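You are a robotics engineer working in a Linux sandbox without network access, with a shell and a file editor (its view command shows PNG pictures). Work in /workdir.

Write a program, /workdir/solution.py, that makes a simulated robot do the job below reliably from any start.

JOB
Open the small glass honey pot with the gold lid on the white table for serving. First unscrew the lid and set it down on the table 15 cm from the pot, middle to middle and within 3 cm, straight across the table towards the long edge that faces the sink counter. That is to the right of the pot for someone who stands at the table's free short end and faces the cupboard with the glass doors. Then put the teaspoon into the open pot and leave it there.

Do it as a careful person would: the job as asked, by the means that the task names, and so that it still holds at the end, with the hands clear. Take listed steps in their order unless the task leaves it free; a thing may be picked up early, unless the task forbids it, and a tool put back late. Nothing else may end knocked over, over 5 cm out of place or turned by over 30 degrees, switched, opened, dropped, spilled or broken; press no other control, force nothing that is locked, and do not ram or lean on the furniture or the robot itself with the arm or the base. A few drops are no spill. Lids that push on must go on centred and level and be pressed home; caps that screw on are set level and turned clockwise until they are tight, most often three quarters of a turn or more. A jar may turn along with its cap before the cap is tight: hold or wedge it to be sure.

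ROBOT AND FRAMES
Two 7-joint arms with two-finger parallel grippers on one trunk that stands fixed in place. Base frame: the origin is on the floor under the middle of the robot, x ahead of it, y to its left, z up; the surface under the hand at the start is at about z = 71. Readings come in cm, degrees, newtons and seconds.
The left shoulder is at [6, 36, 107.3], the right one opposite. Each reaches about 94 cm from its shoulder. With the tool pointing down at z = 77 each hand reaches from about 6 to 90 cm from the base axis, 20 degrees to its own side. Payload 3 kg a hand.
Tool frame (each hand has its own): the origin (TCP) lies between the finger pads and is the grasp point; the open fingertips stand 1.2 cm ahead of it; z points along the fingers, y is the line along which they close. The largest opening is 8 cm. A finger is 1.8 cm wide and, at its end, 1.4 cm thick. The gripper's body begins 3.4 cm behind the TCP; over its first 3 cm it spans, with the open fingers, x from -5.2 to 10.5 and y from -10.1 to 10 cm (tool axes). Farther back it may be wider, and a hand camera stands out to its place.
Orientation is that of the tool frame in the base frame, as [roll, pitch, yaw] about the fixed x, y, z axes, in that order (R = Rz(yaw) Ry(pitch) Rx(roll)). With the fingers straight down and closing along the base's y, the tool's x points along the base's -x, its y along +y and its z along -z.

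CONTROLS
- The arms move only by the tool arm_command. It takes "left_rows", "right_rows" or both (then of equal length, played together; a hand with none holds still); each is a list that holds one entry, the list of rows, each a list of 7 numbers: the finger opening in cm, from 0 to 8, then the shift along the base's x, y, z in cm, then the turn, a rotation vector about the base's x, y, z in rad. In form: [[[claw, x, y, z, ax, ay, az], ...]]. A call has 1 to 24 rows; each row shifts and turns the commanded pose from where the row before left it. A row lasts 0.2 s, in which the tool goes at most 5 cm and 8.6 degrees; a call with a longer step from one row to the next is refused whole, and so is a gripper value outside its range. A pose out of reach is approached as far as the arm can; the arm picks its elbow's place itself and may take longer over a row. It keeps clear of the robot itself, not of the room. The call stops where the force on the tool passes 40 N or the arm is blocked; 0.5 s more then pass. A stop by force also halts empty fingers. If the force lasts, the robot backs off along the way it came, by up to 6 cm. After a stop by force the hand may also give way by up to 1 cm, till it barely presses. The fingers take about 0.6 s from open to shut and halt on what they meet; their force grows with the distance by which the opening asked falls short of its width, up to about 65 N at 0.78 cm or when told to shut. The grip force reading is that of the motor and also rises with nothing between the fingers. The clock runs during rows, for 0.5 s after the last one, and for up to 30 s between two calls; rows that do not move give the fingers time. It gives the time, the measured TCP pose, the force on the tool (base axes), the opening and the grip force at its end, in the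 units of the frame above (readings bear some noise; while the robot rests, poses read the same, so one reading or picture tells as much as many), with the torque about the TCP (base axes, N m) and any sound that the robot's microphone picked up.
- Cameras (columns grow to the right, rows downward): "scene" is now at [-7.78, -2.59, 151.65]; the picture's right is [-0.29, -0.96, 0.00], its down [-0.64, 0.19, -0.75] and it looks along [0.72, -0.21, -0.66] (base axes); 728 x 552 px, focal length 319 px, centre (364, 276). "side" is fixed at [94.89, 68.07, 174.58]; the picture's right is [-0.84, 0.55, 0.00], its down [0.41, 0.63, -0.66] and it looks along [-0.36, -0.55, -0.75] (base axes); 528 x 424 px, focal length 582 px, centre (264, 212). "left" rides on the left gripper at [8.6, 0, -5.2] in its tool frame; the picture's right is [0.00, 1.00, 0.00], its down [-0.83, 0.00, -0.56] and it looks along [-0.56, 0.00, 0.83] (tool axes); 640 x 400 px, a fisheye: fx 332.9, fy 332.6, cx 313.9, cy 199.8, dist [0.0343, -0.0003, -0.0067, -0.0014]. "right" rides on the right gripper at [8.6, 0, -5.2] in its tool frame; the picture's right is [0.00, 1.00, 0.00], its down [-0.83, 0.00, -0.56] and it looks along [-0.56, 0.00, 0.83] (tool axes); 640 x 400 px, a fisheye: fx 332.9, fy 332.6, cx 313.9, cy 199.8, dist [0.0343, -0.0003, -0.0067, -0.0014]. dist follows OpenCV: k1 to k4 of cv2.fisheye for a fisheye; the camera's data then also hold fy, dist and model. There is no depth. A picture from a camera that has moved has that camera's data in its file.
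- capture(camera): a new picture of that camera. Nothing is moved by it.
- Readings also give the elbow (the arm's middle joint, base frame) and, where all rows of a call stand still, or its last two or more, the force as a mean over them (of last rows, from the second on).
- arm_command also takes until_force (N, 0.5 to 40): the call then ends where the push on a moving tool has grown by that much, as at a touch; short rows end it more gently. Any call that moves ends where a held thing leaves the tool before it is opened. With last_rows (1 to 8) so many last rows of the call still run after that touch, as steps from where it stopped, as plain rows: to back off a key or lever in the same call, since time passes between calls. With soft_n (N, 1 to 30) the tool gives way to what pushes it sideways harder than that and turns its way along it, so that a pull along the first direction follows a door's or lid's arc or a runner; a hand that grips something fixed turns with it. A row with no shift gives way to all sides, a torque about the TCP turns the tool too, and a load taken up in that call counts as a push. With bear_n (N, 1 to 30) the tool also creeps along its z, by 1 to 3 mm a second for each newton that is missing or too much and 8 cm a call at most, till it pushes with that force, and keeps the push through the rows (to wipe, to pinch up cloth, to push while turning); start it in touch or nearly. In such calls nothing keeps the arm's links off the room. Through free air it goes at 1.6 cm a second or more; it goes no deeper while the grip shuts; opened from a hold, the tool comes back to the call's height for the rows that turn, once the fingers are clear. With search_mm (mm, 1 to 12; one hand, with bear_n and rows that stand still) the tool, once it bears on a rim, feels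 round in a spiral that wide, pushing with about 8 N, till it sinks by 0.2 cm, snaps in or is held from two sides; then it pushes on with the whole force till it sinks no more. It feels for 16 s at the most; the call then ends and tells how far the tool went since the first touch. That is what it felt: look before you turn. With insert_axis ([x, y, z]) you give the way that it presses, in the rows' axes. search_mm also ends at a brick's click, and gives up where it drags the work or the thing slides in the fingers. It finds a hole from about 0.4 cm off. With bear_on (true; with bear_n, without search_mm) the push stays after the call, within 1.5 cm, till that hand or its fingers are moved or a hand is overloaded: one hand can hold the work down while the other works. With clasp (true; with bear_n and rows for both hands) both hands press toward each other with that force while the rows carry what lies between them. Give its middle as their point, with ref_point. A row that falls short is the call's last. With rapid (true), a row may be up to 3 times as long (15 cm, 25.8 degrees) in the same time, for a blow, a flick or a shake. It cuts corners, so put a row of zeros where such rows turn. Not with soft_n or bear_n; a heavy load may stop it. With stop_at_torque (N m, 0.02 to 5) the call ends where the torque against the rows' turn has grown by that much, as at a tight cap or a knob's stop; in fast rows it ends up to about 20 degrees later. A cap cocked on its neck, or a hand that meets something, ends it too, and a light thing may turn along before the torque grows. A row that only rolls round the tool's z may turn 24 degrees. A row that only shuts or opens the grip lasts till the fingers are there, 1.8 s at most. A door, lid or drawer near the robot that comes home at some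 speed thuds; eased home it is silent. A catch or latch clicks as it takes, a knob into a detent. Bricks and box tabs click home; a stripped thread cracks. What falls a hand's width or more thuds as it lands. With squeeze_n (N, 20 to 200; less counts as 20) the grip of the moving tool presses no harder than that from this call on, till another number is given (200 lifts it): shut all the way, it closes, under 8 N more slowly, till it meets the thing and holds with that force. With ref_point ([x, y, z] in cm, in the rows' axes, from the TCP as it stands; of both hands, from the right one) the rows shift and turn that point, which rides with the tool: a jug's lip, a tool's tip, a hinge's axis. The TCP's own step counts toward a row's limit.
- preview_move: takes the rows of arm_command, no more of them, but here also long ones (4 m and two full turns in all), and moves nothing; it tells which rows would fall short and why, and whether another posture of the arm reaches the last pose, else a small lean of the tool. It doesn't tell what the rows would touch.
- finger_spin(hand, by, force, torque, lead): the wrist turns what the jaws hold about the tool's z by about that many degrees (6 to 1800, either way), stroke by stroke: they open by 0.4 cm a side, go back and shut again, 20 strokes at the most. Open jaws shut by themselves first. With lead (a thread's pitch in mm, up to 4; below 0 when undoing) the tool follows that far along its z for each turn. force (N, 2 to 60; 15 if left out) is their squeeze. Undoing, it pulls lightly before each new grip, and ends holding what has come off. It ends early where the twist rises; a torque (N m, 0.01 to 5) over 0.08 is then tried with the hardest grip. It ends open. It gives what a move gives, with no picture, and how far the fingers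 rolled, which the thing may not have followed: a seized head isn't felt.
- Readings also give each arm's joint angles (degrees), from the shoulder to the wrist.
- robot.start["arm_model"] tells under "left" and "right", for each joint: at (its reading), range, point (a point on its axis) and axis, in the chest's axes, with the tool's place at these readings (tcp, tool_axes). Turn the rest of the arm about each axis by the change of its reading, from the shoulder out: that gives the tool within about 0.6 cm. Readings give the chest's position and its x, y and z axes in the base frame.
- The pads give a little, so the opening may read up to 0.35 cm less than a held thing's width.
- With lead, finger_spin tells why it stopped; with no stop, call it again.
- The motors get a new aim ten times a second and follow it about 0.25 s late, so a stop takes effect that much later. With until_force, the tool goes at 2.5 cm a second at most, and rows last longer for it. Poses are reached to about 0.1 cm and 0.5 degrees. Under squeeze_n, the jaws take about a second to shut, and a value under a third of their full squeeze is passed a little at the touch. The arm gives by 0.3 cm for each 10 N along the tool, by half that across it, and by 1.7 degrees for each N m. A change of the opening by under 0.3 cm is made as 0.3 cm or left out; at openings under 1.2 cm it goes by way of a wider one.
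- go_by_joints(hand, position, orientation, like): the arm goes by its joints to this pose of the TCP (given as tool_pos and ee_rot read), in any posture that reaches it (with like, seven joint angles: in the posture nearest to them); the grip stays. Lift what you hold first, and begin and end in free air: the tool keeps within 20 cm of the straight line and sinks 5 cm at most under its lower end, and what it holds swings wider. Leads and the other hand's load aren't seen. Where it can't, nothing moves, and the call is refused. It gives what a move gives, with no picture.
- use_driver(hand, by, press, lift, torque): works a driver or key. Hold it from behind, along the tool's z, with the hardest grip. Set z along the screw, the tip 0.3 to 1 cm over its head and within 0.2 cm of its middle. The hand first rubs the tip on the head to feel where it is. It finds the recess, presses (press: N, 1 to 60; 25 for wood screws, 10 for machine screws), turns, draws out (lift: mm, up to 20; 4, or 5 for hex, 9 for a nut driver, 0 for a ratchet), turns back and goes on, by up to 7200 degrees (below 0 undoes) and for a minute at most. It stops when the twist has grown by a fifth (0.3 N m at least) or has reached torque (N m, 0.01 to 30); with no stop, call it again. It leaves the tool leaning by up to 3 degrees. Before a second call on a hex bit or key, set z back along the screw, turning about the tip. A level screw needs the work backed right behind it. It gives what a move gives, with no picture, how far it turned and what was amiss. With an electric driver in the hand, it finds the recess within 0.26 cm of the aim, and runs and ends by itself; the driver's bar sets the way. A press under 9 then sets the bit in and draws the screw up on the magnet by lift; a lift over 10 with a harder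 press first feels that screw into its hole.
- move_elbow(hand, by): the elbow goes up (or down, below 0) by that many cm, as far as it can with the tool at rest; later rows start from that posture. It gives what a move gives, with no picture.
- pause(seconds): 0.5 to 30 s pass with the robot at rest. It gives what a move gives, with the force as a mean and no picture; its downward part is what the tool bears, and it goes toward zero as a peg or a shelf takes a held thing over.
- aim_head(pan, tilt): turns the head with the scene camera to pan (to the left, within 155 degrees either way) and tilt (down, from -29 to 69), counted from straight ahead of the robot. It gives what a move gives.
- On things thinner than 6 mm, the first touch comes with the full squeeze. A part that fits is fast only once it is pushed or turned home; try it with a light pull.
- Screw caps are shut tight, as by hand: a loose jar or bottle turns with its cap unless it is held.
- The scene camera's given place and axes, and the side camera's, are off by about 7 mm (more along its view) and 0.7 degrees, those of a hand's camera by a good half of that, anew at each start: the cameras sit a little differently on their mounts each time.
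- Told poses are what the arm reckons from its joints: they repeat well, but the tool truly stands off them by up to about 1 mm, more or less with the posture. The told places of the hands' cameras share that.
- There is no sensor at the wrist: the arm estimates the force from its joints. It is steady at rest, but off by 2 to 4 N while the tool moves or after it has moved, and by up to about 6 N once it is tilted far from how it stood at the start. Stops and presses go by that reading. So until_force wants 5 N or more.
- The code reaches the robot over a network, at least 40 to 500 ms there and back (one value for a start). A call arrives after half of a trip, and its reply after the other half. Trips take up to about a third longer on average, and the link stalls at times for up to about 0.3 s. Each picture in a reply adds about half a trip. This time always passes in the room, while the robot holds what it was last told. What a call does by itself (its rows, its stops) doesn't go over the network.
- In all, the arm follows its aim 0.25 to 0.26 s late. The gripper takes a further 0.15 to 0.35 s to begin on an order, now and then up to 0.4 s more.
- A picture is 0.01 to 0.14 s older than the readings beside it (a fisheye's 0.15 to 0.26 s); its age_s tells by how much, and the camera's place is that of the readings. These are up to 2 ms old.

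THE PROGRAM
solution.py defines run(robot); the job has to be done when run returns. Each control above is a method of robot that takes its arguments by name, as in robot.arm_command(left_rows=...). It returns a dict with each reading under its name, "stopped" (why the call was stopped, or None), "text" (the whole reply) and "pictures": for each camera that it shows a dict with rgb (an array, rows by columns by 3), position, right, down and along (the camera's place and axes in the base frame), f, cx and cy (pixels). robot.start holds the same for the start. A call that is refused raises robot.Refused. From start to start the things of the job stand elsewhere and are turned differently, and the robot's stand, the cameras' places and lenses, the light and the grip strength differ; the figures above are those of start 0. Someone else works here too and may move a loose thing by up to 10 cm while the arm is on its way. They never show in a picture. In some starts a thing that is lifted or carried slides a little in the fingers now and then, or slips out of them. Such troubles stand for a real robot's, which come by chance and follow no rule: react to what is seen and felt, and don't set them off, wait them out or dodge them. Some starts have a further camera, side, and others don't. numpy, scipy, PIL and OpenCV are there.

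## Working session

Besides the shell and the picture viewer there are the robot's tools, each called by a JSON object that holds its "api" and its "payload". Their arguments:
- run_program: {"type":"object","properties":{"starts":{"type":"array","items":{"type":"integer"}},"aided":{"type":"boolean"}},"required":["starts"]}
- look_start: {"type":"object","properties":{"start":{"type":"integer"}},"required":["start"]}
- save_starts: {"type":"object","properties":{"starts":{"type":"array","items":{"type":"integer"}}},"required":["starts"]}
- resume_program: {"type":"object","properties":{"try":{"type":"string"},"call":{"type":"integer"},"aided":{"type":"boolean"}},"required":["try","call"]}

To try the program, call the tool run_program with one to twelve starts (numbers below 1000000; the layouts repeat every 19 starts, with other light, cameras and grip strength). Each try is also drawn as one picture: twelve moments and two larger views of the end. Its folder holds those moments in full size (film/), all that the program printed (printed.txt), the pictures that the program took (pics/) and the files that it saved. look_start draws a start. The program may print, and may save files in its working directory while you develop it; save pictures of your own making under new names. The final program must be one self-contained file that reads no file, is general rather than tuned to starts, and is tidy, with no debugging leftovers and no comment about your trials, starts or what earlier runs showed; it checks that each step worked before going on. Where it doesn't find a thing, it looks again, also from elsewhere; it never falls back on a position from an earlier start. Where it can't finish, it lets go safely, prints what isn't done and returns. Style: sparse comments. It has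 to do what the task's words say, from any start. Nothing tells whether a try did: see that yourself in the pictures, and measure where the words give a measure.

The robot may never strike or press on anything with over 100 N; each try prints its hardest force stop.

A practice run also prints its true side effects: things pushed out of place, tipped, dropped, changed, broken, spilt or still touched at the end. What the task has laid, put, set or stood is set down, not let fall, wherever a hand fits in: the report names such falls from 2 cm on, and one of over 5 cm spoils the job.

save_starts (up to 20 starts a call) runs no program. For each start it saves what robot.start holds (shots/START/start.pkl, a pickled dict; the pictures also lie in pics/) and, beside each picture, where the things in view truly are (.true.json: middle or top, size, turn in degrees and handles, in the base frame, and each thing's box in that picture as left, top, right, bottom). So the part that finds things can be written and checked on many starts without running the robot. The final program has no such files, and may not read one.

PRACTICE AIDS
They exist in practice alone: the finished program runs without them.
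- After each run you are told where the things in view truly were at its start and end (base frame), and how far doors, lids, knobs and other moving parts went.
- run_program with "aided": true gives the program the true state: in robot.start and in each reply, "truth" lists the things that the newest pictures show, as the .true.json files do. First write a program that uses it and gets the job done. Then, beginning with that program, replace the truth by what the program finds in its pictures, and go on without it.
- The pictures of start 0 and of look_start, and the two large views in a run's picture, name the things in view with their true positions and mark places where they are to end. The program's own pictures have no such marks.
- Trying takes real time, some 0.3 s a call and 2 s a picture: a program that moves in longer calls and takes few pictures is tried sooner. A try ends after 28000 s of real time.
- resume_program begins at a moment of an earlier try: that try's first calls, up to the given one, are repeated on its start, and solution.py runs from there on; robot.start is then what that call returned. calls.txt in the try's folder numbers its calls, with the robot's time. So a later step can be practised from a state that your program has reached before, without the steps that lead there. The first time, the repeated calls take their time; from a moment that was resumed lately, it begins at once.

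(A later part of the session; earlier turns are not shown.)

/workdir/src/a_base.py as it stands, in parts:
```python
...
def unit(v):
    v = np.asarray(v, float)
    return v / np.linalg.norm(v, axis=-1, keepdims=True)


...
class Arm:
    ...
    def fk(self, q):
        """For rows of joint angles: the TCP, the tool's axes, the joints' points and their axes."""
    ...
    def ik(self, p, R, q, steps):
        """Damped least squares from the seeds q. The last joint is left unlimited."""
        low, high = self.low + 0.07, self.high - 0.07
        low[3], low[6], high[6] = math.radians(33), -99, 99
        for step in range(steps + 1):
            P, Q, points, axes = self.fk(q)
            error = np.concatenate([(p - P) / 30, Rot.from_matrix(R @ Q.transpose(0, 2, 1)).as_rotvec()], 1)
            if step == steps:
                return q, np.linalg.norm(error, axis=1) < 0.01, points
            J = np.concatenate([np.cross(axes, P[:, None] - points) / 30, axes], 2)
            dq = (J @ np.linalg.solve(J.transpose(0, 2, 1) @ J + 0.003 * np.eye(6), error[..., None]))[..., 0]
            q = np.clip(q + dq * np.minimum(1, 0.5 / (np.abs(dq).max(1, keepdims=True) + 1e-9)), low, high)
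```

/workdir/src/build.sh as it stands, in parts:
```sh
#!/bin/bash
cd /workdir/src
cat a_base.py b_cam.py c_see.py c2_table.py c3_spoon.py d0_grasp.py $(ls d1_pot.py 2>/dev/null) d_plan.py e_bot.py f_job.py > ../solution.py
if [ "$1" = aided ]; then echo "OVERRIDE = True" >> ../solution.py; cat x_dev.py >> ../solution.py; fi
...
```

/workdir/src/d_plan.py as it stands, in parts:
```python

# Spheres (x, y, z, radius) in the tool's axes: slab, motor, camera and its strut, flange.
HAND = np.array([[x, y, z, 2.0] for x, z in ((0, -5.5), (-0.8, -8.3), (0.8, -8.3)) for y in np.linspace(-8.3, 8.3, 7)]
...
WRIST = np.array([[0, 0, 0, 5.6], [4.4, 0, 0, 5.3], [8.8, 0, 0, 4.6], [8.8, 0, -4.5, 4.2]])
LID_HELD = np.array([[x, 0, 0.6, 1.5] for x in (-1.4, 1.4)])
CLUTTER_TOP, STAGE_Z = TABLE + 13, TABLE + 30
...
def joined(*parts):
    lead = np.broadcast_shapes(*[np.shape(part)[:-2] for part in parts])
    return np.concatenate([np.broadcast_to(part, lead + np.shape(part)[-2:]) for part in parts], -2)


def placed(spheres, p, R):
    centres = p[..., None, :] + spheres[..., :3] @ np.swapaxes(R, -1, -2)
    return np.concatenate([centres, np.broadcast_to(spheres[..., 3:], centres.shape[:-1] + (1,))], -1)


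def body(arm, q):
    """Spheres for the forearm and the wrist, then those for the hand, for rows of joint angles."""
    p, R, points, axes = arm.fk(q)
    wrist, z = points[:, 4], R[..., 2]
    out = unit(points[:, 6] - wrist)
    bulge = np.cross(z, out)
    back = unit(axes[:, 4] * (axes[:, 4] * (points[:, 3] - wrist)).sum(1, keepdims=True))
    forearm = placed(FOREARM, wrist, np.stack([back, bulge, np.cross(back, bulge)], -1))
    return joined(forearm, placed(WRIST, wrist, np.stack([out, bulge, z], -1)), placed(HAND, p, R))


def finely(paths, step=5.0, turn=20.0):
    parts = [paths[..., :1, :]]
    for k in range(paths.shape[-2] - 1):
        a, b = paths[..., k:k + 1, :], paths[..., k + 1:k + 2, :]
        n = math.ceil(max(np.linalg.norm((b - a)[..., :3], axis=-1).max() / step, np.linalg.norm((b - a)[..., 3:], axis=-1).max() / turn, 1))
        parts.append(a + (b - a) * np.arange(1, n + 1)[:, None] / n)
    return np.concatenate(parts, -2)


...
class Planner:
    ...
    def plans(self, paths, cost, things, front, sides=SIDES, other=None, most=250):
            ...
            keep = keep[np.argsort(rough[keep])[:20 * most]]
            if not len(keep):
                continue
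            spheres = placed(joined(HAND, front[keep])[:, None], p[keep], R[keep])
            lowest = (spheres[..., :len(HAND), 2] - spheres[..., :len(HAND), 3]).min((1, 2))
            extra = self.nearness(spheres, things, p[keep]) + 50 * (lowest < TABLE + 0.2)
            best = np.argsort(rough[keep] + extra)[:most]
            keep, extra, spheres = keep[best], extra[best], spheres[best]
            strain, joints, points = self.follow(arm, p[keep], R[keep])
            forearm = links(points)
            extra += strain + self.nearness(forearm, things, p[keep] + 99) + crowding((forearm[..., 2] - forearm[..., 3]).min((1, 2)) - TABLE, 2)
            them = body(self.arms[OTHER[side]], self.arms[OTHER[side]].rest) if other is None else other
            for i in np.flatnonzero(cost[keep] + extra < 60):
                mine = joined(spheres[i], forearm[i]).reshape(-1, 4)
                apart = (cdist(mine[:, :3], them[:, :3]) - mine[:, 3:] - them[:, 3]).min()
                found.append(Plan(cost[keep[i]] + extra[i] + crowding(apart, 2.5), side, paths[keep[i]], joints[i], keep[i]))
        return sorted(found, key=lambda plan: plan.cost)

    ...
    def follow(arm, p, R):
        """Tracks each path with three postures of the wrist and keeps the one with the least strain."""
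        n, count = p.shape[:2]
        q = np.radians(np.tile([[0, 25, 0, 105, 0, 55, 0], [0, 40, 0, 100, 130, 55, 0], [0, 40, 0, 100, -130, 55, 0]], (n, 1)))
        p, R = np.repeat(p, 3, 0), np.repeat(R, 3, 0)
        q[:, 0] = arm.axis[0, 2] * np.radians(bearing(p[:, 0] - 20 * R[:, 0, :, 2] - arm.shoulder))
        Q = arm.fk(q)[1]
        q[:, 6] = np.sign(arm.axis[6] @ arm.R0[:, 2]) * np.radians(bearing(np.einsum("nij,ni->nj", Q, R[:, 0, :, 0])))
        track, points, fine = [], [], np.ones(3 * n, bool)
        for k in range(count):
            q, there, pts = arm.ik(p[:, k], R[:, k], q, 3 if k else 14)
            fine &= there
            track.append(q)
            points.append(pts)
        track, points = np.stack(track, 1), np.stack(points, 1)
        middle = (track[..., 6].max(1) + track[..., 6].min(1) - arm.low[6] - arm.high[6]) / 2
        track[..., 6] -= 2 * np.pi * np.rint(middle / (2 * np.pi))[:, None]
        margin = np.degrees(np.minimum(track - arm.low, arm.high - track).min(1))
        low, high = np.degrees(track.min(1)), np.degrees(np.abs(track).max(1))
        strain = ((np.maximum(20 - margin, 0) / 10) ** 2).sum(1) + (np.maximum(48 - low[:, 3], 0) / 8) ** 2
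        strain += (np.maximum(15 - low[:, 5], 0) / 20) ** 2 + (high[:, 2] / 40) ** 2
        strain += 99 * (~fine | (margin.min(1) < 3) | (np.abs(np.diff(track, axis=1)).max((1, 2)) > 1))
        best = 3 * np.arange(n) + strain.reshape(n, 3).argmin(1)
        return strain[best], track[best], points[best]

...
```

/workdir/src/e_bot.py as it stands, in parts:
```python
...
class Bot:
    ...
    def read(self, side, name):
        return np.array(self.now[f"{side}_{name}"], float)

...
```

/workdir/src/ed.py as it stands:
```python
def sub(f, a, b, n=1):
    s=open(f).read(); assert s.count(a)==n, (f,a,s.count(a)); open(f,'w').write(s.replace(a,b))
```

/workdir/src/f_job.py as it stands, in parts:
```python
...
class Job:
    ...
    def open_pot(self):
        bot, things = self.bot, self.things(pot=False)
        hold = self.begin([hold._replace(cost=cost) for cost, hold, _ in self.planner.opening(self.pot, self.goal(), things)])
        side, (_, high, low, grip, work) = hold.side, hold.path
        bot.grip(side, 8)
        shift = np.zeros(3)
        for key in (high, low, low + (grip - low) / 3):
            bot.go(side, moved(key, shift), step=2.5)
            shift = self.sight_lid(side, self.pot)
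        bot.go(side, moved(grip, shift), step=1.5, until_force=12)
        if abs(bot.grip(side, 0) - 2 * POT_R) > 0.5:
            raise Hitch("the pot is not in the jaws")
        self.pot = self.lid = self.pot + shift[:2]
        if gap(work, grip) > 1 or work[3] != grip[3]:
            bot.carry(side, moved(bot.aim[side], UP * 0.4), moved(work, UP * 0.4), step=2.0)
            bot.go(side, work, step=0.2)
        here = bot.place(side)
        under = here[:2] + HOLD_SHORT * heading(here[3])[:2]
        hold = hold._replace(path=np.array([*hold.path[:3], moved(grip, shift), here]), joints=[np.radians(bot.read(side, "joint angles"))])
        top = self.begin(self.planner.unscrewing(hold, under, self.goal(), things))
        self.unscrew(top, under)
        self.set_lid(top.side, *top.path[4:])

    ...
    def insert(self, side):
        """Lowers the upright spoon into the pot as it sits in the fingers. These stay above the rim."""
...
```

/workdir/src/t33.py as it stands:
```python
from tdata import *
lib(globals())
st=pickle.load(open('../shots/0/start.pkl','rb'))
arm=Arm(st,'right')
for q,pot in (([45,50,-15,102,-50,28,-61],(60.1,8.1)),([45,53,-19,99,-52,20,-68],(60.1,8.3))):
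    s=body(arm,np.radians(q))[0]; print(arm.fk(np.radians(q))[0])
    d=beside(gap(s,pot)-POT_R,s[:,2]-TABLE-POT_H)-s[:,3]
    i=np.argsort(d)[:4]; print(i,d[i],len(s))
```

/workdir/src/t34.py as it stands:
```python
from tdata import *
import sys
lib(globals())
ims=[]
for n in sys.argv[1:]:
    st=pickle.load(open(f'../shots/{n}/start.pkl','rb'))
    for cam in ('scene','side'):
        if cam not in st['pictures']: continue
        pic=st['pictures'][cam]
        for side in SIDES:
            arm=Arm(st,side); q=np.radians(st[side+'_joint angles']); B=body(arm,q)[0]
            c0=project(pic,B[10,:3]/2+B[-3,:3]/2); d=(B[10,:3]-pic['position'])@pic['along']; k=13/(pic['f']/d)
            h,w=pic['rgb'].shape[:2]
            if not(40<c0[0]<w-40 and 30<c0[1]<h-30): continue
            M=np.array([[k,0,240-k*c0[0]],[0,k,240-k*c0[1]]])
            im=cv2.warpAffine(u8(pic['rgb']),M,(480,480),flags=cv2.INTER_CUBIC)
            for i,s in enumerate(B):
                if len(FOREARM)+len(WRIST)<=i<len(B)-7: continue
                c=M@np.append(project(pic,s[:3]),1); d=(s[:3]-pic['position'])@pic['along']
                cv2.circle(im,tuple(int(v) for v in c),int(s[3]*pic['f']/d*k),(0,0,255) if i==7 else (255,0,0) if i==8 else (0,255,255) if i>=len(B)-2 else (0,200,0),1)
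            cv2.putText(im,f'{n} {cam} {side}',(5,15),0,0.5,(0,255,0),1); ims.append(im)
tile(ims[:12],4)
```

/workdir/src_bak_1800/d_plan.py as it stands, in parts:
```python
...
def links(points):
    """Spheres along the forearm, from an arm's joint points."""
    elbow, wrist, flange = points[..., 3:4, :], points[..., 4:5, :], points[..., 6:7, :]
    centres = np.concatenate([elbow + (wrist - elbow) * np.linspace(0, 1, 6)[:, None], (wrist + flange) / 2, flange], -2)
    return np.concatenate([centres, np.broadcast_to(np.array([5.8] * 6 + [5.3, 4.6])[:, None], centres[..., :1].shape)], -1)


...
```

View /workdir/view/m.png

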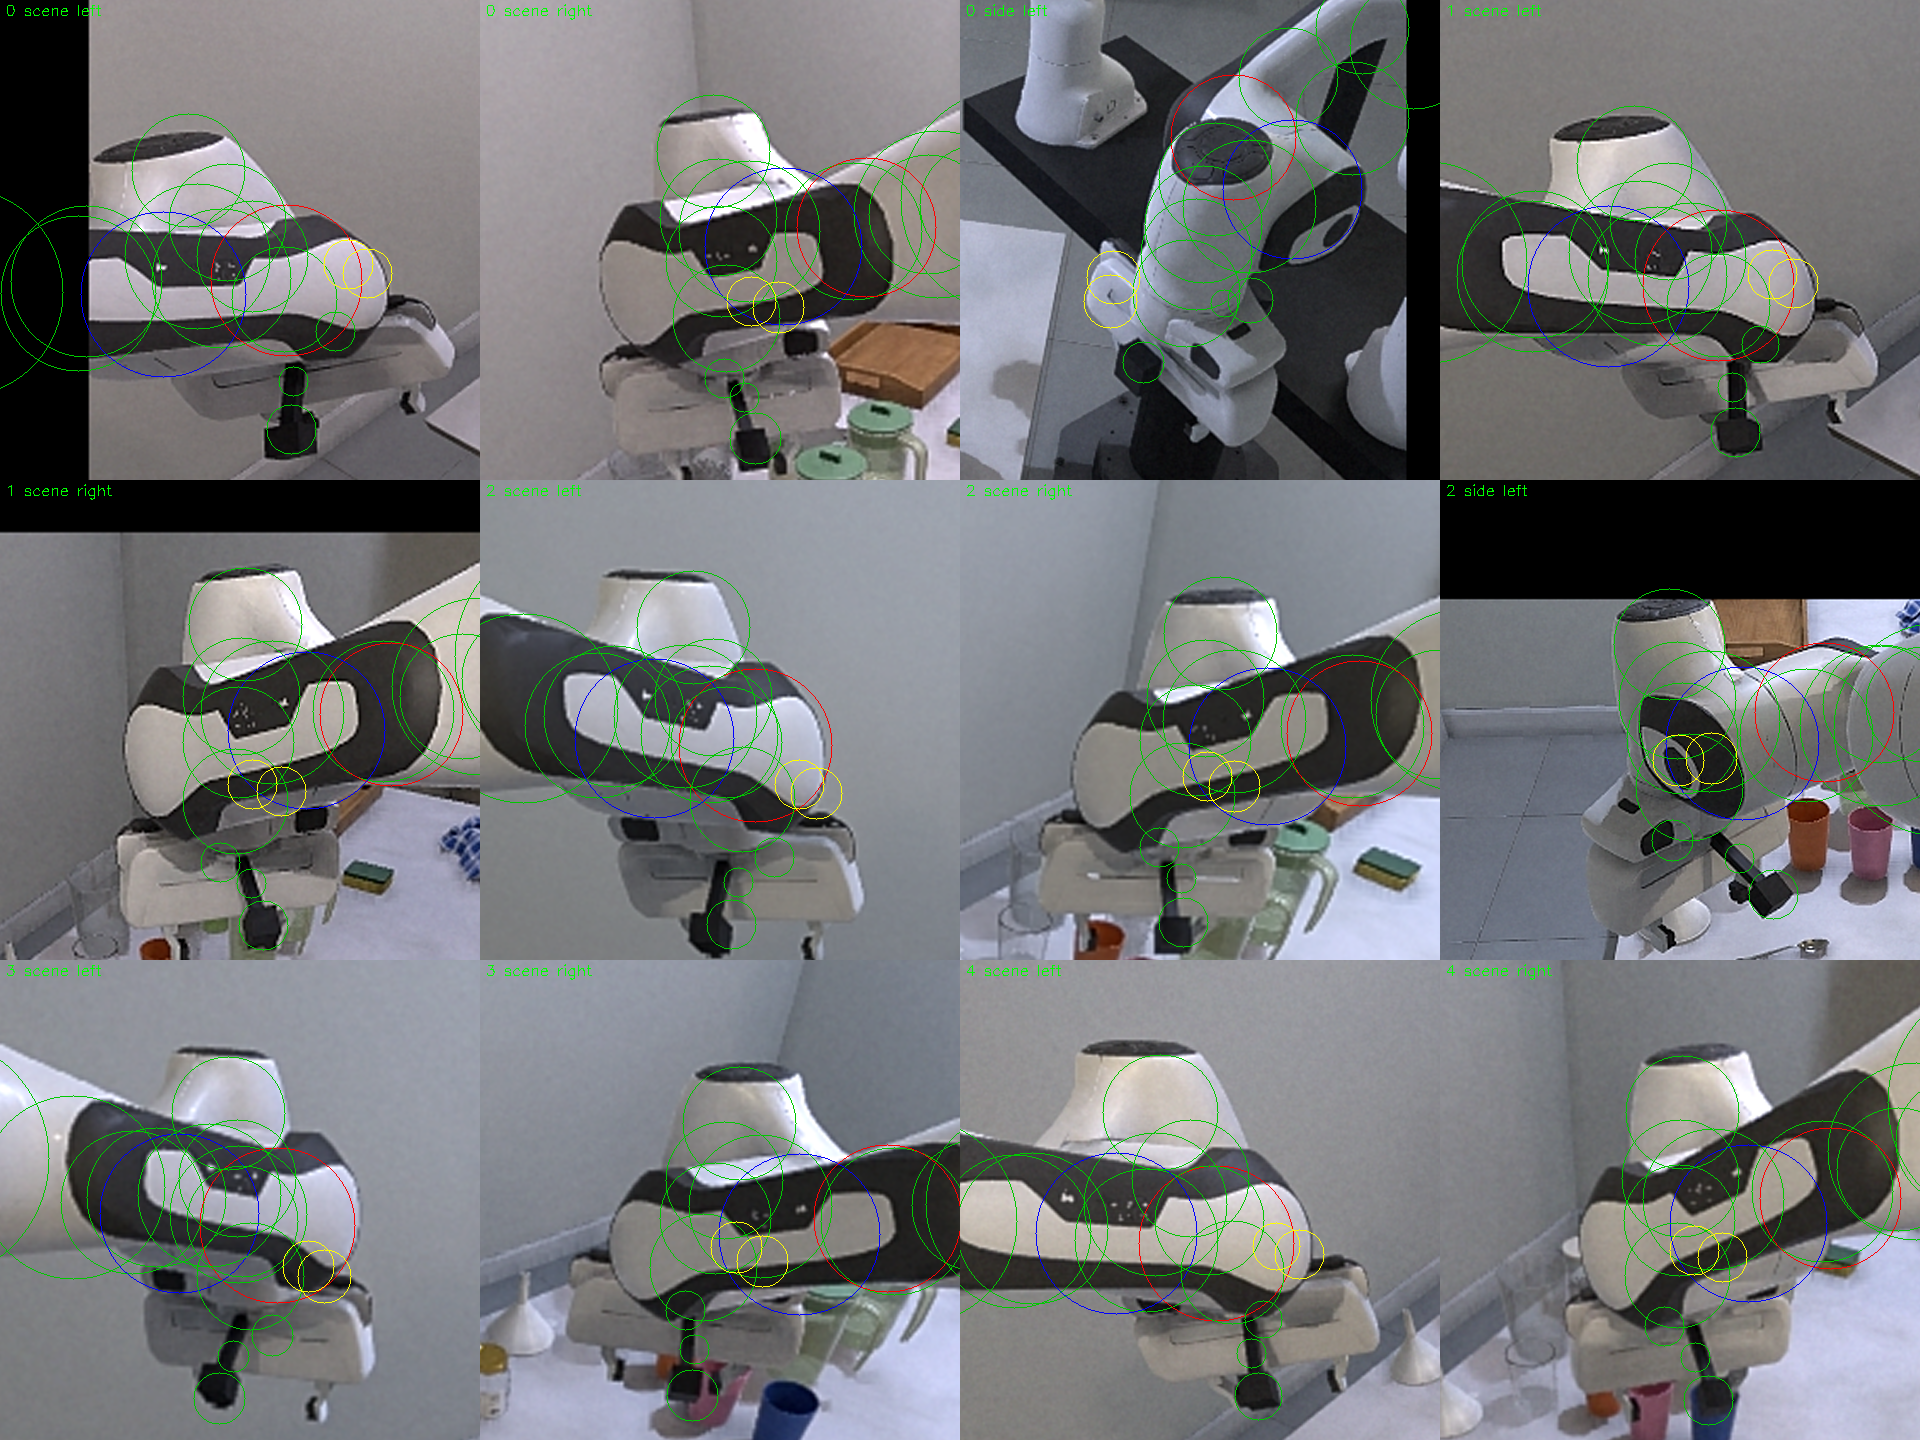

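```bash
cd /workdir/src; git -C /workdir status >/dev/null 2>&1; cp d_plan.py /tmp/d_plan_mid.py; (cd ../src_bak_1800 && python t6.py os > /tmp/old_costs.txt 2>&1); cat > /tmp/e.py <<'EOF'
import sys; sys.path.insert(0,'/workdir/src')
from ed import sub
s=open('d_plan.py').read()
a=s.index('# Spheres (x, y, z, radius) in the tool'); b=s.index('LID_HELD =')
s=s[:a]+'''# Spheres (x, y, z, radius) in the tool's axes: slab, motor, camera and its strut, flange and its tabs.
HAND = np.array([[x, y, z, 2.0] for x, z in ((0, -5.5), (-0.8, -8.3), (0.8, -8.3)) for y in np.linspace(-8.3, 8.3, 7)]
                + [[-3.4, 0, -6.3, 1.9], [9.2, 0, -6.7, 2.1], [5.5, 0, -8.5, 1.3]]
                + [[0, 0, -13, 4.5], [0, 0, -17.5, 4.5], [0, -6, -12.4, 3.1], [0, 6, -12.4, 3.1]])
# From the middle of the wrist: x towards the elbow or the hand, y towards the side on which the forearm bulges.
FOREARM = np.array([[38, 0, 0, 6.5], [30, 0, 0, 6], [22, 0, 0, 5.8], [14, 2, 0, 5], [7, 1, 0, 4.5],
                    [13, 6.5, 0, 3.8], [6.5, 8, 0, 4.2], [0, 7.5, 0, 5.3]])
WRIST = np.array([[0, -1, 0, 5.6], [4.4, 0, 0, 5.3], [8.8, 0, 0, 4.6], [8.8, 0, -4.5, 4.2]])
'''+s[b:]
a=s.index('def body(arm, q):'); b=s.index('def finely(')
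s=s[:a]+'''def links(arm, q):
    """Spheres for the forearm and the wrist at these joint angles."""
    _, R, points, axes = arm.fk(q.reshape(-1, 7))
    wrist, z = points[:, 4], R[..., 2]
    out = unit(points[:, 6] - wrist)
    bulge = np.cross(z, out) * np.sign(arm.shoulder[1])
    back = axes[:, 4] * np.sign((axes[:, 4] * (points[:, 3] - wrist)).sum(1, keepdims=True))
    spheres = joined(placed(FOREARM, wrist, np.stack([back, bulge, z], -1)), placed(WRIST, wrist, np.stack([out, bulge, z], -1)))
    return spheres.reshape(*q.shape[:-1], -1, 4)


def body(arm, q):
    return joined(links(arm, q), placed(HAND, *arm.fk(q)[:2])[0])


'''+s[b:]
open('d_plan.py','w').write(s)
sub('d_plan.py','''            strain, joints, points = self.follow(arm, p[keep], R[keep])
            forearm = links(points)''','''            strain, joints = self.follow(arm, p[keep], R[keep])
            forearm = links(arm, joints)''')
sub('d_plan.py','''        track, points, fine = [], [], np.ones(3 * n, bool)''','''        track, fine = [], np.ones(3 * n, bool)''')
sub('d_plan.py','''            q, there, pts = arm.ik(''','''            q, there = arm.ik(''')
sub('d_plan.py','''            points.append(pts)
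        track, points = np.stack(track, 1), np.stack(points, 1)''','''        track = np.stack(track, 1)''')
sub('d_plan.py','''track[best], points[best]''','''track[best]''')
sub('a_base.py','''< 0.01, points''','''< 0.01''')
sub('f_job.py','''joints=[np.radians(bot.read(side, "joint angles"))]''','''joints=np.radians([bot.read(side, "joint angles")])''')
EOF
python /tmp/e.py; sed -i 's/B=body(arm,q)\[0\]/B=body(arm,q)/' t34.py; sed -i 's/s=body(arm,np.radians(q))\[0\]/s=body(arm,np.radians(q))/' t33.py; python t33.py; python t34.py 0 1 2 3 4 5 6 7; python t6.py os > /tmp/new_costs.txt 2>&1; paste -d'\n' /tmp/old_costs.txt /tmp/new_costs.txt | sed 's/  */ /g' | cut -c1-200
```

```text
[[63.83 -5.51 73.  ]]
[38 19 20 26] [0.01 0.53 1.19 1.86] 40
[[67.09 -5.75 73.01]]
[38 19 20 26] [0.92 1.95 2.73 3.26] 40
0 open 1.0 t 0.5 way 0 az -105.0 -105.0 left c 0.0 q [ 2. 60. 6. 94. 77. 86. 27.] | top [-120. -25.] goal right c 1.0 q [ 27. 40. 8. 120. 47. 28. -130.]
0 open 1.0 t 0.6 way 0 az -105.0 -105.0 left c 0.0 q [ 2. 60. 6. 94. 77. 86. 27.] | top [-120. -25.] goal right c 1.0 q [ 27. 40. 8. 120. 47. 28. -130.]
0 stand t 0.7 right c 5.3 q [ 92. 62. -53. 103. -26. 24. 108.] skew 0 turn 75 low 0 exp 0.28 | shift t 2.2 right c 4.5 q [ 34. 64. -10. 78. 27. 20. -23.] [ 77.47 1.74 72.44 263. -20. ] [ 76.08 -3.53 7
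0 stand t 0.8 right c 5.5 q [ 92. 62. -53. 103. -26. 24. 108.] skew 0 turn 75 low 0 exp 0.28 | shift t 2.5 right c 4.5 q [ 34. 64. -10. 78. 27. 20. -23.] [ 77.47 1.74 72.44 263. -20. ] [ 76.08 -3.53 7
1 open 1.2 t 0.3 way 0 az -60.0 -60.0 left c 0.0 q [ 16. 57. 5. 99. 134. 65. 14.] | top [-90. -25.] goal right c 1.2 q [ 27. 42. -1. 115. 64. 26. -124.]
1 open 1.2 t 0.3 way 0 az -60.0 -60.0 left c 0.0 q [ 16. 57. 5. 99. 134. 65. 14.] | top [-90. -25.] goal right c 1.2 q [ 27. 42. -1. 115. 64. 26. -124.]
1 stand t 0.0 NONE | shift t 1.2 left c 5.1 q [ 14. 70. 4. 64. -58. 33. -89.] [83.56 14.13 72.5 51. 35. ] [83.74 15.42 74.7 30. 35. ]
1 stand t 0.0 NONE | shift t 1.3 NONE
2 open 2.1 t 0.5 way 0 az -30.0 -30.0 right c 0.0 q [ 66. 57. -7. 99. -84. 82. -25.] | top [-45. -25.] temp left c 2.1 q [ 27. 66. -4. 63. 21. 72. -151.]
2 open 2.1 t 0.6 way 0 az -30.0 -30.0 right c 0.0 q [ 66. 57. -7. 99. -84. 82. -25.] | top [-45. -25.] temp left c 2.1 q [ 27. 66. -4. 63. 21. 72. -151.]
2 stand t 0.0 NONE | shift t 1.7 right c 6.8 q [ 25. 73. -3. 49. 0. 77. -187.] [ 81.8 -4. 72.44 -124. -20. ] [ 71.32 -8.82 74.64 30. -20. ]
2 stand t 0.0 NONE | shift t 2.1 right c 6.8 q [ 13. 76. 22. 48. -24. 80. -179.] [ 81.8 -4. 72.44 -124. -20. ] [ 71.32 -8.82 74.64 30. -20. ]
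3 open 5.6 t 0.3 way 13 az -75.0 -75.0 left c 3.1 q [ 4. 60. 11. 92. 106. 68. 23.] | top [-105. -25.] temp right c 2.5 q [ 25. 52. -4. 92. 34. 52. -137.]
3 open 5.6 t 0.3 way 13 az -75.0 -75.0 left c 3.1 q [ 4. 60. 11. 92. 106. 68. 23.] | top [-105. -25.] temp right c 2.5 q [ 25. 52. -4. 92. 34. 52. -137.]
3 stand t 0.6 left c 6.5 q [ 50. 74. -40. 59. -20. 57. 105.] skew 0 turn -75 low 8 exp 0.91 | shift t 2.0 left c 8.9 q [19. 57. 7. 89. 53. 56. 44.] [ 89.78 28.11 72.47 -47. 48. ] [ 59.89 -1.45 84.47 -
3 stand t 0.6 left c 6.5 q [ 50. 74. -40. 59. -20. 57. 105.] skew 0 turn -75 low 8 exp 0.91 | shift t 2.1 left c 8.9 q [19. 57. 7. 89. 53. 56. 44.] [ 89.78 28.11 72.47 -47. 48. ] [ 59.89 -1.45 84.47 -
4 open 2.7 t 0.2 way 0 az 75.0 75.0 right c 0.0 q [ 2. 60. 7. 93. 104. 72. 25.] | top [ 60. -25.] temp left c 2.7 q [ 25. 67. -0. 70. 34. 26. -64.]
4 open 2.7 t 0.2 way 0 az 75.0 75.0 right c 0.0 q [ 2. 60. 7. 93. 104. 72. 25.] | top [ 60. -25.] temp left c 2.7 q [ 25. 67. -0. 70. 34. 26. -64.]
4 stand t 0.7 right c 3.8 q [ -14. 52. 33. 96. 48. 42. -123.] skew 0 turn 165 low 11 exp 0.32
4 stand t 0.8 right c 3.8 q [ -14. 52. 33. 96. 48. 42. -123.] skew 0 turn 165 low 11 exp 0.32
6 open 2.5 t 0.1 way 0 az 60.0 60.0 right c 0.0 q [ 35. 78. -0. 55. 144. 45. 26.] | top [ 45. -25.] temp left c 2.5 q [ 4. 78. -1. 45. 31. 52. -90.]
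6 open 2.5 t 0.1 way 0 az 60.0 60.0 right c 0.0 q [ 35. 78. -0. 55. 144. 45. 26.] | top [ 45. -25.] temp left c 2.5 q [ 4. 78. -1. 45. 31. 52. -90.]
6 stand t 0.9 right c 2.5 q [ 18. 73. 32. 59. 39. 23. -93.] skew 0 turn -75 low 0 exp 0.44
6 stand t 1.0 right c 2.5 q [ 18. 73. 32. 59. 39. 23. -93.] skew 0 turn -75 low 0 exp 0.44
7 open 2.8 t 0.2 way 0 az -15.0 -15.0 left c 0.0 q [ 42. 73. -1. 64. -143. 49. -23.] | top [-45. -25.] temp right c 2.8 q [ -2. 62. 4. 73. 15. 65. -143.]
7 open 2.8 t 0.2 way 0 az -15.0 -15.0 left c 0.0 q [ 42. 73. -1. 64. -143. 49. -23.] | top [-45. -25.] temp right c 2.8 q [ -2. 62. 4. 73. 15. 65. -143.]
7 stand t 0.0 NONE | shift t 2.3 left c 4.5 q [ 24. 57. -1. 84. 2. 39. -98.] [75.21 8.97 72.2 52. 0. ] [70.6 8.31 74.4 60. 0. ]
7 stand t 0.0 NONE | shift t 2.4 left c 4.5 q [ 24. 57. -1. 84. 2. 39. -98.] [75.21 8.97 72.2 52. 0. ] [70.6 8.31 74.4 60. 0. ]
8 open 3.6 t 0.3 way 9 az -60.0 -60.0 left c 2.6 q [ 16. 58. 6. 96. 134. 64. 15.] | top [-90. -25.] goal right c 1.0 q [ 21. 60. -7. 76. 26. 65. -149.]
8 open 3.6 t 0.4 way 9 az -60.0 -60.0 left c 2.6 q [ 16. 58. 6. 96. 134. 64. 15.] | top [-90. -25.] goal right c 1.0 q [ 21. 60. -7. 76. 26. 65. -149.]
8 stand t 0.6 left c 6.2 q [ 17. 67. 5. 58. 63. 56. -111.] skew 0 turn 105 low 19 exp 0.29 | shift t 2.3 left c 4.8 q [16. 73. -8. 53. 9. 54. 38.] [ 77.56 25.21 72.2 164. 0. ] [ 81.7 20.25 74.4 210. 0
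8 stand t 0.6 left c 6.2 q [ 17. 67. 5. 58. 63. 56. -111.] skew 0 turn 105 low 19 exp 0.29 | shift t 2.5 left c 4.8 q [16. 73. -8. 53. 9. 54. 38.] [ 77.56 25.21 72.2 164. 0. ] [ 81.7 20.25 74.4 210. 0
9 open 1.0 t 0.2 way 0 az -75.0 -75.0 left c 0.0 q [ 25. 76. 4. 61. 118. 58. 36.] | top [-105. -25.] goal right c 0.9 q [ 13. 48. -4. 100. 30. 52. -149.]
9 open 1.0 t 0.2 way 0 az -75.0 -75.0 left c 0.0 q [ 25. 76. 4. 61. 118. 58. 36.] | top [-105. -25.] goal right c 0.9 q [ 13. 48. -4. 100. 30. 52. -149.]
9 stand t 0.5 left c 3.9 q [ 4. 71. 44. 75. 30. 12. -92.] skew 0 turn 135 low 0 exp 0.43
9 stand t 0.6 left c 3.9 q [ 4. 71. 44. 75. 30. 12. -92.] skew 0 turn 135 low 0 exp 0.43
10 open 5.9 t 0.3 way 17 az -60.0 -60.0 left c 3.6 q [ 12. 58. 10. 96. 131. 61. 13.] | top [-90. -25.] temp right c 2.3 q [ 19. 63. -7. 70. 26. 68. -149.]
10 open 5.9 t 0.3 way 17 az -60.0 -60.0 left c 3.6 q [ 12. 58. 10. 96. 131. 61. 13.] | top [-90. -25.] temp right c 2.3 q [ 19. 63. -7. 70. 26. 68. -149.]
10 stand t 0.0 NONE | shift t 1.5 right c 9.0 q [ 31. 78. -17. 47. -16. 72. -58.] [ 84.99 -5.76 72.5 382. 35. ] [ 77. -16.55 74.7 270. 35. ]
10 stand t 0.0 NONE | shift t 1.5 right c 9.0 q [ 31. 78. -17. 47. -16. 72. -58.] [ 84.99 -5.76 72.5 382. 35. ] [ 77. -16.55 74.7 270. 35. ]
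11 open 1.0 t 0.2 way 0 az -75.0 -75.0 left c 0.0 q [ 18. 71. 5. 70. 114. 62. 33.] | top [-105. -25.] goal right c 1.0 q [ 18. 50. -5. 96. 32. 52. -144.]
11 open 1.0 t 0.2 way 0 az -75.0 -75.0 left c 0.0 q [ 18. 71. 5. 70. 114. 62. 33.] | top [-105. -25.] goal right c 1.0 q [ 18. 50. -5. 96. 32. 52. -144.]
11 stand t 0.4 left c 1.9 q [ 0. 69. 36. 68. 31. 43. -105.] skew 0 turn 15 low 0 exp 0.42
11 stand t 0.4 left c 1.9 q [ 0. 69. 36. 68. 31. 43. -105.] skew 0 turn 15 low 0 exp 0.42
12 open 6.0 t 0.3 way 17 az -75.0 -75.0 left c 3.7 q [ -5. 55. 14. 105. 102. 69. 17.] | top [-105. -25.] temp right c 2.3 q [ 24. 73. -4. 51. 29. 68. -126.]
12 open 6.0 t 0.3 way 17 az -75.0 -75.0 left c 3.7 q [ -5. 55. 14. 105. 102. 69. 17.] | top [-105. -25.] temp right c 2.3 q [ 24. 73. -4. 51. 29. 68. -126.]
12 stand t 0.7 left c 41.3 q [ 56. 63. -45. 87. -19. 51. 113.] skew 10 turn -60 low 9 exp 0.73 | shift t 1.6 left c 8.9 q [ 33. 76. -1. 50. -23. 47. -103.] [ 87.29 19.87 72.44 -28. 20. ] [76.08 -3.53 
12 stand t 0.7 left c 41.3 q [ 56. 63. -45. 87. -19. 51. 113.] skew 10 turn -60 low 9 exp 0.73 | shift t 1.6 left c 8.8 q [ 33. 76. -1. 50. -23. 47. -103.] [ 87.29 19.87 72.44 -28. 20. ] [76.08 -3.53 
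13 open 2.1 t 0.2 way 0 az 75.0 75.0 right c 0.0 q [ 20. 73. 4. 66. 115. 61. 34.] | top [ 45. -25.] temp left c 2.1 q [ 6. 55. 4. 90. 40. 31. -101.]
13 open 2.1 t 0.2 way 0 az 75.0 75.0 right c 0.0 q [ 20. 73. 4. 66. 115. 61. 34.] | top [ 45. -25.] temp left c 2.1 q [ 6. 55. 4. 90. 40. 31. -101.]
13 stand t 0.0 NONE | shift t 2.1 left c 9.0 q [ 52. 52. -5. 93. -22. 44. -55.] [85.69 25.6 72.44 57. 20. ] [52.82 -9.32 84.44 60. 20. ]
13 stand t 0.0 NONE | shift t 2.1 left c 9.0 q [ 52. 52. -5. 93. -22. 44. -55.] [85.69 25.6 72.44 57. 20. ] [52.82 -9.32 84.44 60. 20. ]
14 open 1.1 t 0.1 way 0 az -60.0 -60.0 left c 0.0 q [ 20. 62. 4. 88. 136. 60. 18.] | top [-105. -25.] goal right c 1.1 q [ 20. 47. -4. 101. 33. 49. -144.]
14 open 1.1 t 0.1 way 0 az -60.0 -60.0 left c 0.0 q [ 20. 62. 4. 88. 136. 60. 18.] | top [-105. -25.] goal right c 1.1 q [ 20. 47. -4. 101. 33. 49. -144.]
14 stand t 0.0 NONE | shift t 1.7 left c 6.9 q [ 2. 74. 15. 52. 5. 62. -116.] [ 80.27 4.88 72.44 110. -20. ] [ 79.03 18.52 74.64 60. -20. ]
14 stand t 0.0 NONE | shift t 1.7 left c 6.9 q [ 2. 74. 15. 52. 5. 62. -116.] [ 80.27 4.88 72.44 110. -20. ] [ 79.03 18.52 74.64 60. -20. ]
15 open 1.2 t 0.1 way 0 az -60.0 -60.0 left c 0.0 q [ 17. 58. 5. 95. 134. 63. 16.] | top [-90. -25.] goal right c 1.2 q [ 26. 43. -2. 113. 63. 28. -123.]
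15 open 1.2 t 0.1 way 0 az -60.0 -60.0 left c 0.0 q [ 17. 58. 5. 95. 134. 63. 16.] | top [-90. -25.] goal right c 1.2 q [ 26. 43. -2. 113. 63. 28. -123.]
15 stand t 0.8 right c 2.8 q [ 19. 45. 8. 96. 103. 27. -134.] skew 0 turn -135 low 0 exp 0.33
15 stand t 0.7 right c 2.8 q [ 19. 45. 8. 96. 103. 27. -134.] skew 0 turn -135 low 0 exp 0.33
16 open 10.6 t 4.2 way 33 az 15.0 15.0 left c 7.6 q [ 42. 61. 8. 91. -117. 78. -28.] | top [-15. -25.] temp right c 2.9 q [ 12. 69. 1. 58. 11. 76. -157.]
16 open 10.6 t 4.2 way 33 az 15.0 15.0 left c 7.6 q [ 42. 61. 8. 91. -117. 78. -28.] | top [-15. -25.] temp right c 2.9 q [ 12. 69. 1. 58. 11. 76. -157.]
16 stand t 0.2 left c 2.1 q [ -7. 74. 31. 55. 37. 31. -94.] skew 0 turn 45 low 0 exp 0.28
16 stand t 0.2 left c 2.1 q [ -7. 74. 31. 55. 37. 31. -94.] skew 0 turn 45 low 0 exp 0.28
17 open 0.7 t 0.5 way 0 az -60.0 -60.0 left c 0.0 q [ 14. 52. 6. 108. 135. 69. 10.] | top [-90. -25.] goal right c 0.7 q [ 22. 54. -6. 87. 27. 60. -150.]
17 open 0.7 t 0.5 way 0 az -60.0 -60.0 left c 0.0 q [ 14. 52. 6. 108. 135. 69. 10.] | top [-90. -25.] goal right c 0.7 q [ 22. 54. -6. 87. 27. 60. -150.]
17 stand t 0.7 right c 46.7 q [ -3. 64. 34. 74. 23. 69. -120.] skew -10 turn 240 low 17 exp 0.73 | shift t 2.1 left c 8.5 q [ 32. 44. 11. 114. 108. 30. 26.] [ 76.95 5.16 72.47 257. 48. ] [ 47. -7.91 8
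17 stand t 0.7 right c 46.7 q [ -3. 64. 34. 74. 23. 69. -120.] skew -10 turn 240 low 17 exp 0.73 | shift t 2.1 left c 8.5 q [ 32. 44. 11. 114. 108. 30. 26.] [ 76.95 5.16 72.47 257. 48. ] [ 47. -7.91 8
18 open 1.4 t 0.6 way 0 az 0.0 0.0 left c 0.0 q [ 51. 53. -7. 108. -130. 69. -11.] | top [150. 30.] goal right c 1.4 q [10. 51. 4. 93. 19. 60. 30.]
18 open 1.4 t 0.6 way 0 az 0.0 0.0 left c 0.0 q [ 51. 53. -7. 108. -130. 69. -11.] | top [150. 30.] goal right c 1.4 q [10. 51. 4. 93. 19. 60. 30.]
18 stand t 1.5 left c 5.5 q [ -2. 61. 33. 78. 23. 71. -123.] skew 0 turn 60 low 0 exp 0.64 | shift t 3.4 right c 7.8 q [ 48. 41. -10. 121. -91. 38. -25.] [ 57.9 12.59 72.47 -12. 48. ] [ 53.44 -9.26 74
18 stand t 1.5 left c 5.5 q [ -2. 61. 33. 78. 23. 71. -123.] skew 0 turn 60 low 0 exp 0.64 | shift t 3.5 right c 7.8 q [ 48. 41. -10. 121. -91. 38. -25.] [ 57.9 12.59 72.47 -12. 48. ] [ 53.44 -9.26 74
6 open 2.5 t 0.1 way 0 az 60.0 60.0 right c 0.0 q [ 35. 78. -0. 54. 144. 44. 26.] | top [ 45. -25.] temp left c 2.5 q [ 4. 78. -1. 45. 31. 52. -90.]
6 open 2.5 t 0.2 way 0 az 60.0 60.0 right c 0.0 q [ 35. 78. -0. 54. 144. 44. 26.] | top [ 45. -25.] temp left c 2.5 q [ 4. 78. -1. 45. 31. 52. -90.]
6 stand t 0.9 right c 2.5 q [ 18. 73. 32. 59. 39. 23. -92.] skew 0 turn -75 low 0 exp 0.44
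6 stand t 1.0 right c 2.5 q [ 18. 73. 32. 59. 39. 23. -92.] skew 0 turn -75 low 0 exp 0.44
```

```bash
cd /workdir/src && ls && wc -l a_base.py b_cam.py c_see.py c2_table.py c3_spoon.py d0_grasp.py d1_pot.py d_plan.py e_bot.py f_job.py && cat build.sh && cat t6.py
```

```text
a_base.py
b_cam.py
build.sh
c2_table.py
c3_spoon.py
c_see.py
d0_grasp.py
d1_pot.py
d_plan.py
e_bot.py
ed.py
f_job.py
lg.sh
log.txt
mount_rows.npy
t1.py
t10.py
t11.py
t12.py
t13.py
t14.py
t15.py
t16.py
t17.py
t18.py
t19.py
t2.py
t20.py
t21.py
t22.py
t23.py
t24.py
t25.py
t26.py
t27.py
t28.py
t29.py
t2b.py
t3.py
t30.py
t31.py
t32.py
t33.py
t34.py
t4.py
t5.py
t6.py
t7.py
t8.py
t9.py
tdata.py
tdbg.py
x_collect.py
x_dev.py
x_resume.py
  114 a_base.py
   42 b_cam.py
  114 c_see.py
   92 c2_table.py
   96 c3_spoon.py
   28 d0_grasp.py
   62 d1_pot.py
  287 d_plan.py
  139 e_bot.py
  328 f_job.py
 1302 total
#!/bin/bash
cd /workdir/src
cat a_base.py b_cam.py c_see.py c2_table.py c3_spoon.py d0_grasp.py $(ls d1_pot.py 2>/dev/null) d_plan.py e_bot.py f_job.py > ../solution.py
if [ "$1" = aided ]; then echo "OVERRIDE = True" >> ../solution.py; cat x_dev.py >> ../solution.py; fi
if [ "$1" = dev ]; then echo "OVERRIDE = False" >> ../solution.py; cat x_dev.py >> ../solution.py; fi
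python -m py_compile ../solution.py
from tdata import *
import sys,time,os
lib(globals())
D=surveys()
cache=pickle.load(open('/tmp/tc.pkl','rb')) if os.path.exists('/tmp/tc.pkl') else {}
def why(P,p,things):
    f=finely(p.path[None],6.,25.); sp=placed(HAND,f[...,:3],axes_of(f))
    q=np.degrees(p.joints)
    print('    clutter',P.nearness(sp,[],f[...,:3]),'things',P.nearness(sp,things,f[...,:3]),'min',np.round(q.min(0)),'max',np.round(q.max(0)),'lowest',(sp[...,2]-sp[...,3]).min().round(1)); print(np.round(p.path[1:],1).tolist())
def show(p): return f'{p.side} c {p.cost:.1f} q {np.round(np.degrees(p.joints[-1]))}'
for s,d in D.items():
    if sys.argv[2:] and str(s) not in sys.argv[2:]: continue
    pot=np.array(d['truth']['honey jar']['centre']); sp=d['truth']['teaspoon']; sp=np.array([*sp['centre'][:2],sp['yaw']])
    grid=Grid([20,-70],[140,60],.5)
    if s not in cache:
        pics=views(globals(),d); T=Table(pics,pot); cache[s]=(T.__dict__,clutter(pics[:2],T,grid,pot_shape(pot)+spoon_shape(sp)))
        pickle.dump(cache,open('/tmp/tc.pkl','wb'))
    T=Table.__new__(Table); T.__dict__.update(cache[s][0])
    P=Planner({h:Arm(d['start'],h) for h in SIDES},T,grid,cache[s][1])
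    goal=pot+15*T.right
    t0=time.time()
    if 'o' in sys.argv[1]:
        pairs=P.opening(pot,goal,spoon_shape(sp))
        if pairs:
            c,h,t=pairs[0]
            print(s%19,f'open {c:.1f} t {time.time()-t0:.1f} way {gap(h.path[-1],h.path[-2]):.0f} az {h.path[-2,3]} {h.path[-1,3]}',show(h),'| top',t.path[1,3:],'goal' if gap(t.path[-1],goal)<.1 else 'temp',show(t))
        else: print(s%19,'open NONE')
    if 's' in sys.argv[1]:
        th=pot_shape(pot)+lid_shape(goal)
        t0=time.time(); A=P.standing(sp[None],pot,th); t1=time.time()
        msg=f'{s%19} stand t {t1-t0:.1f} '+(show(A[0])+f' skew {A[0].path[2,3]-sp[2]:.0f} turn {A[0].path[-1,3]-A[0].path[2,3]:.0f} low {gap(A[0].path[4],A[0].path[3]):.0f} exp {P.exposure(A[0].path[None,3:7])[0]:.2f}' if A else 'NONE')
        if not A or A[0].cost>5:
            B=P.shifting(sp,pot,th)
            msg+=f' | shift t {time.time()-t1:.1f} '+(show(B[0])+f' {B[0].path[2]} {B[0].path[-2]}' if B else 'NONE')
        print(msg)
        if 'w' in sys.argv[1]:
            if A: why(P,A[0],th)
            if (not A or A[0].cost>5) and B: why(P,B[0],th)
```

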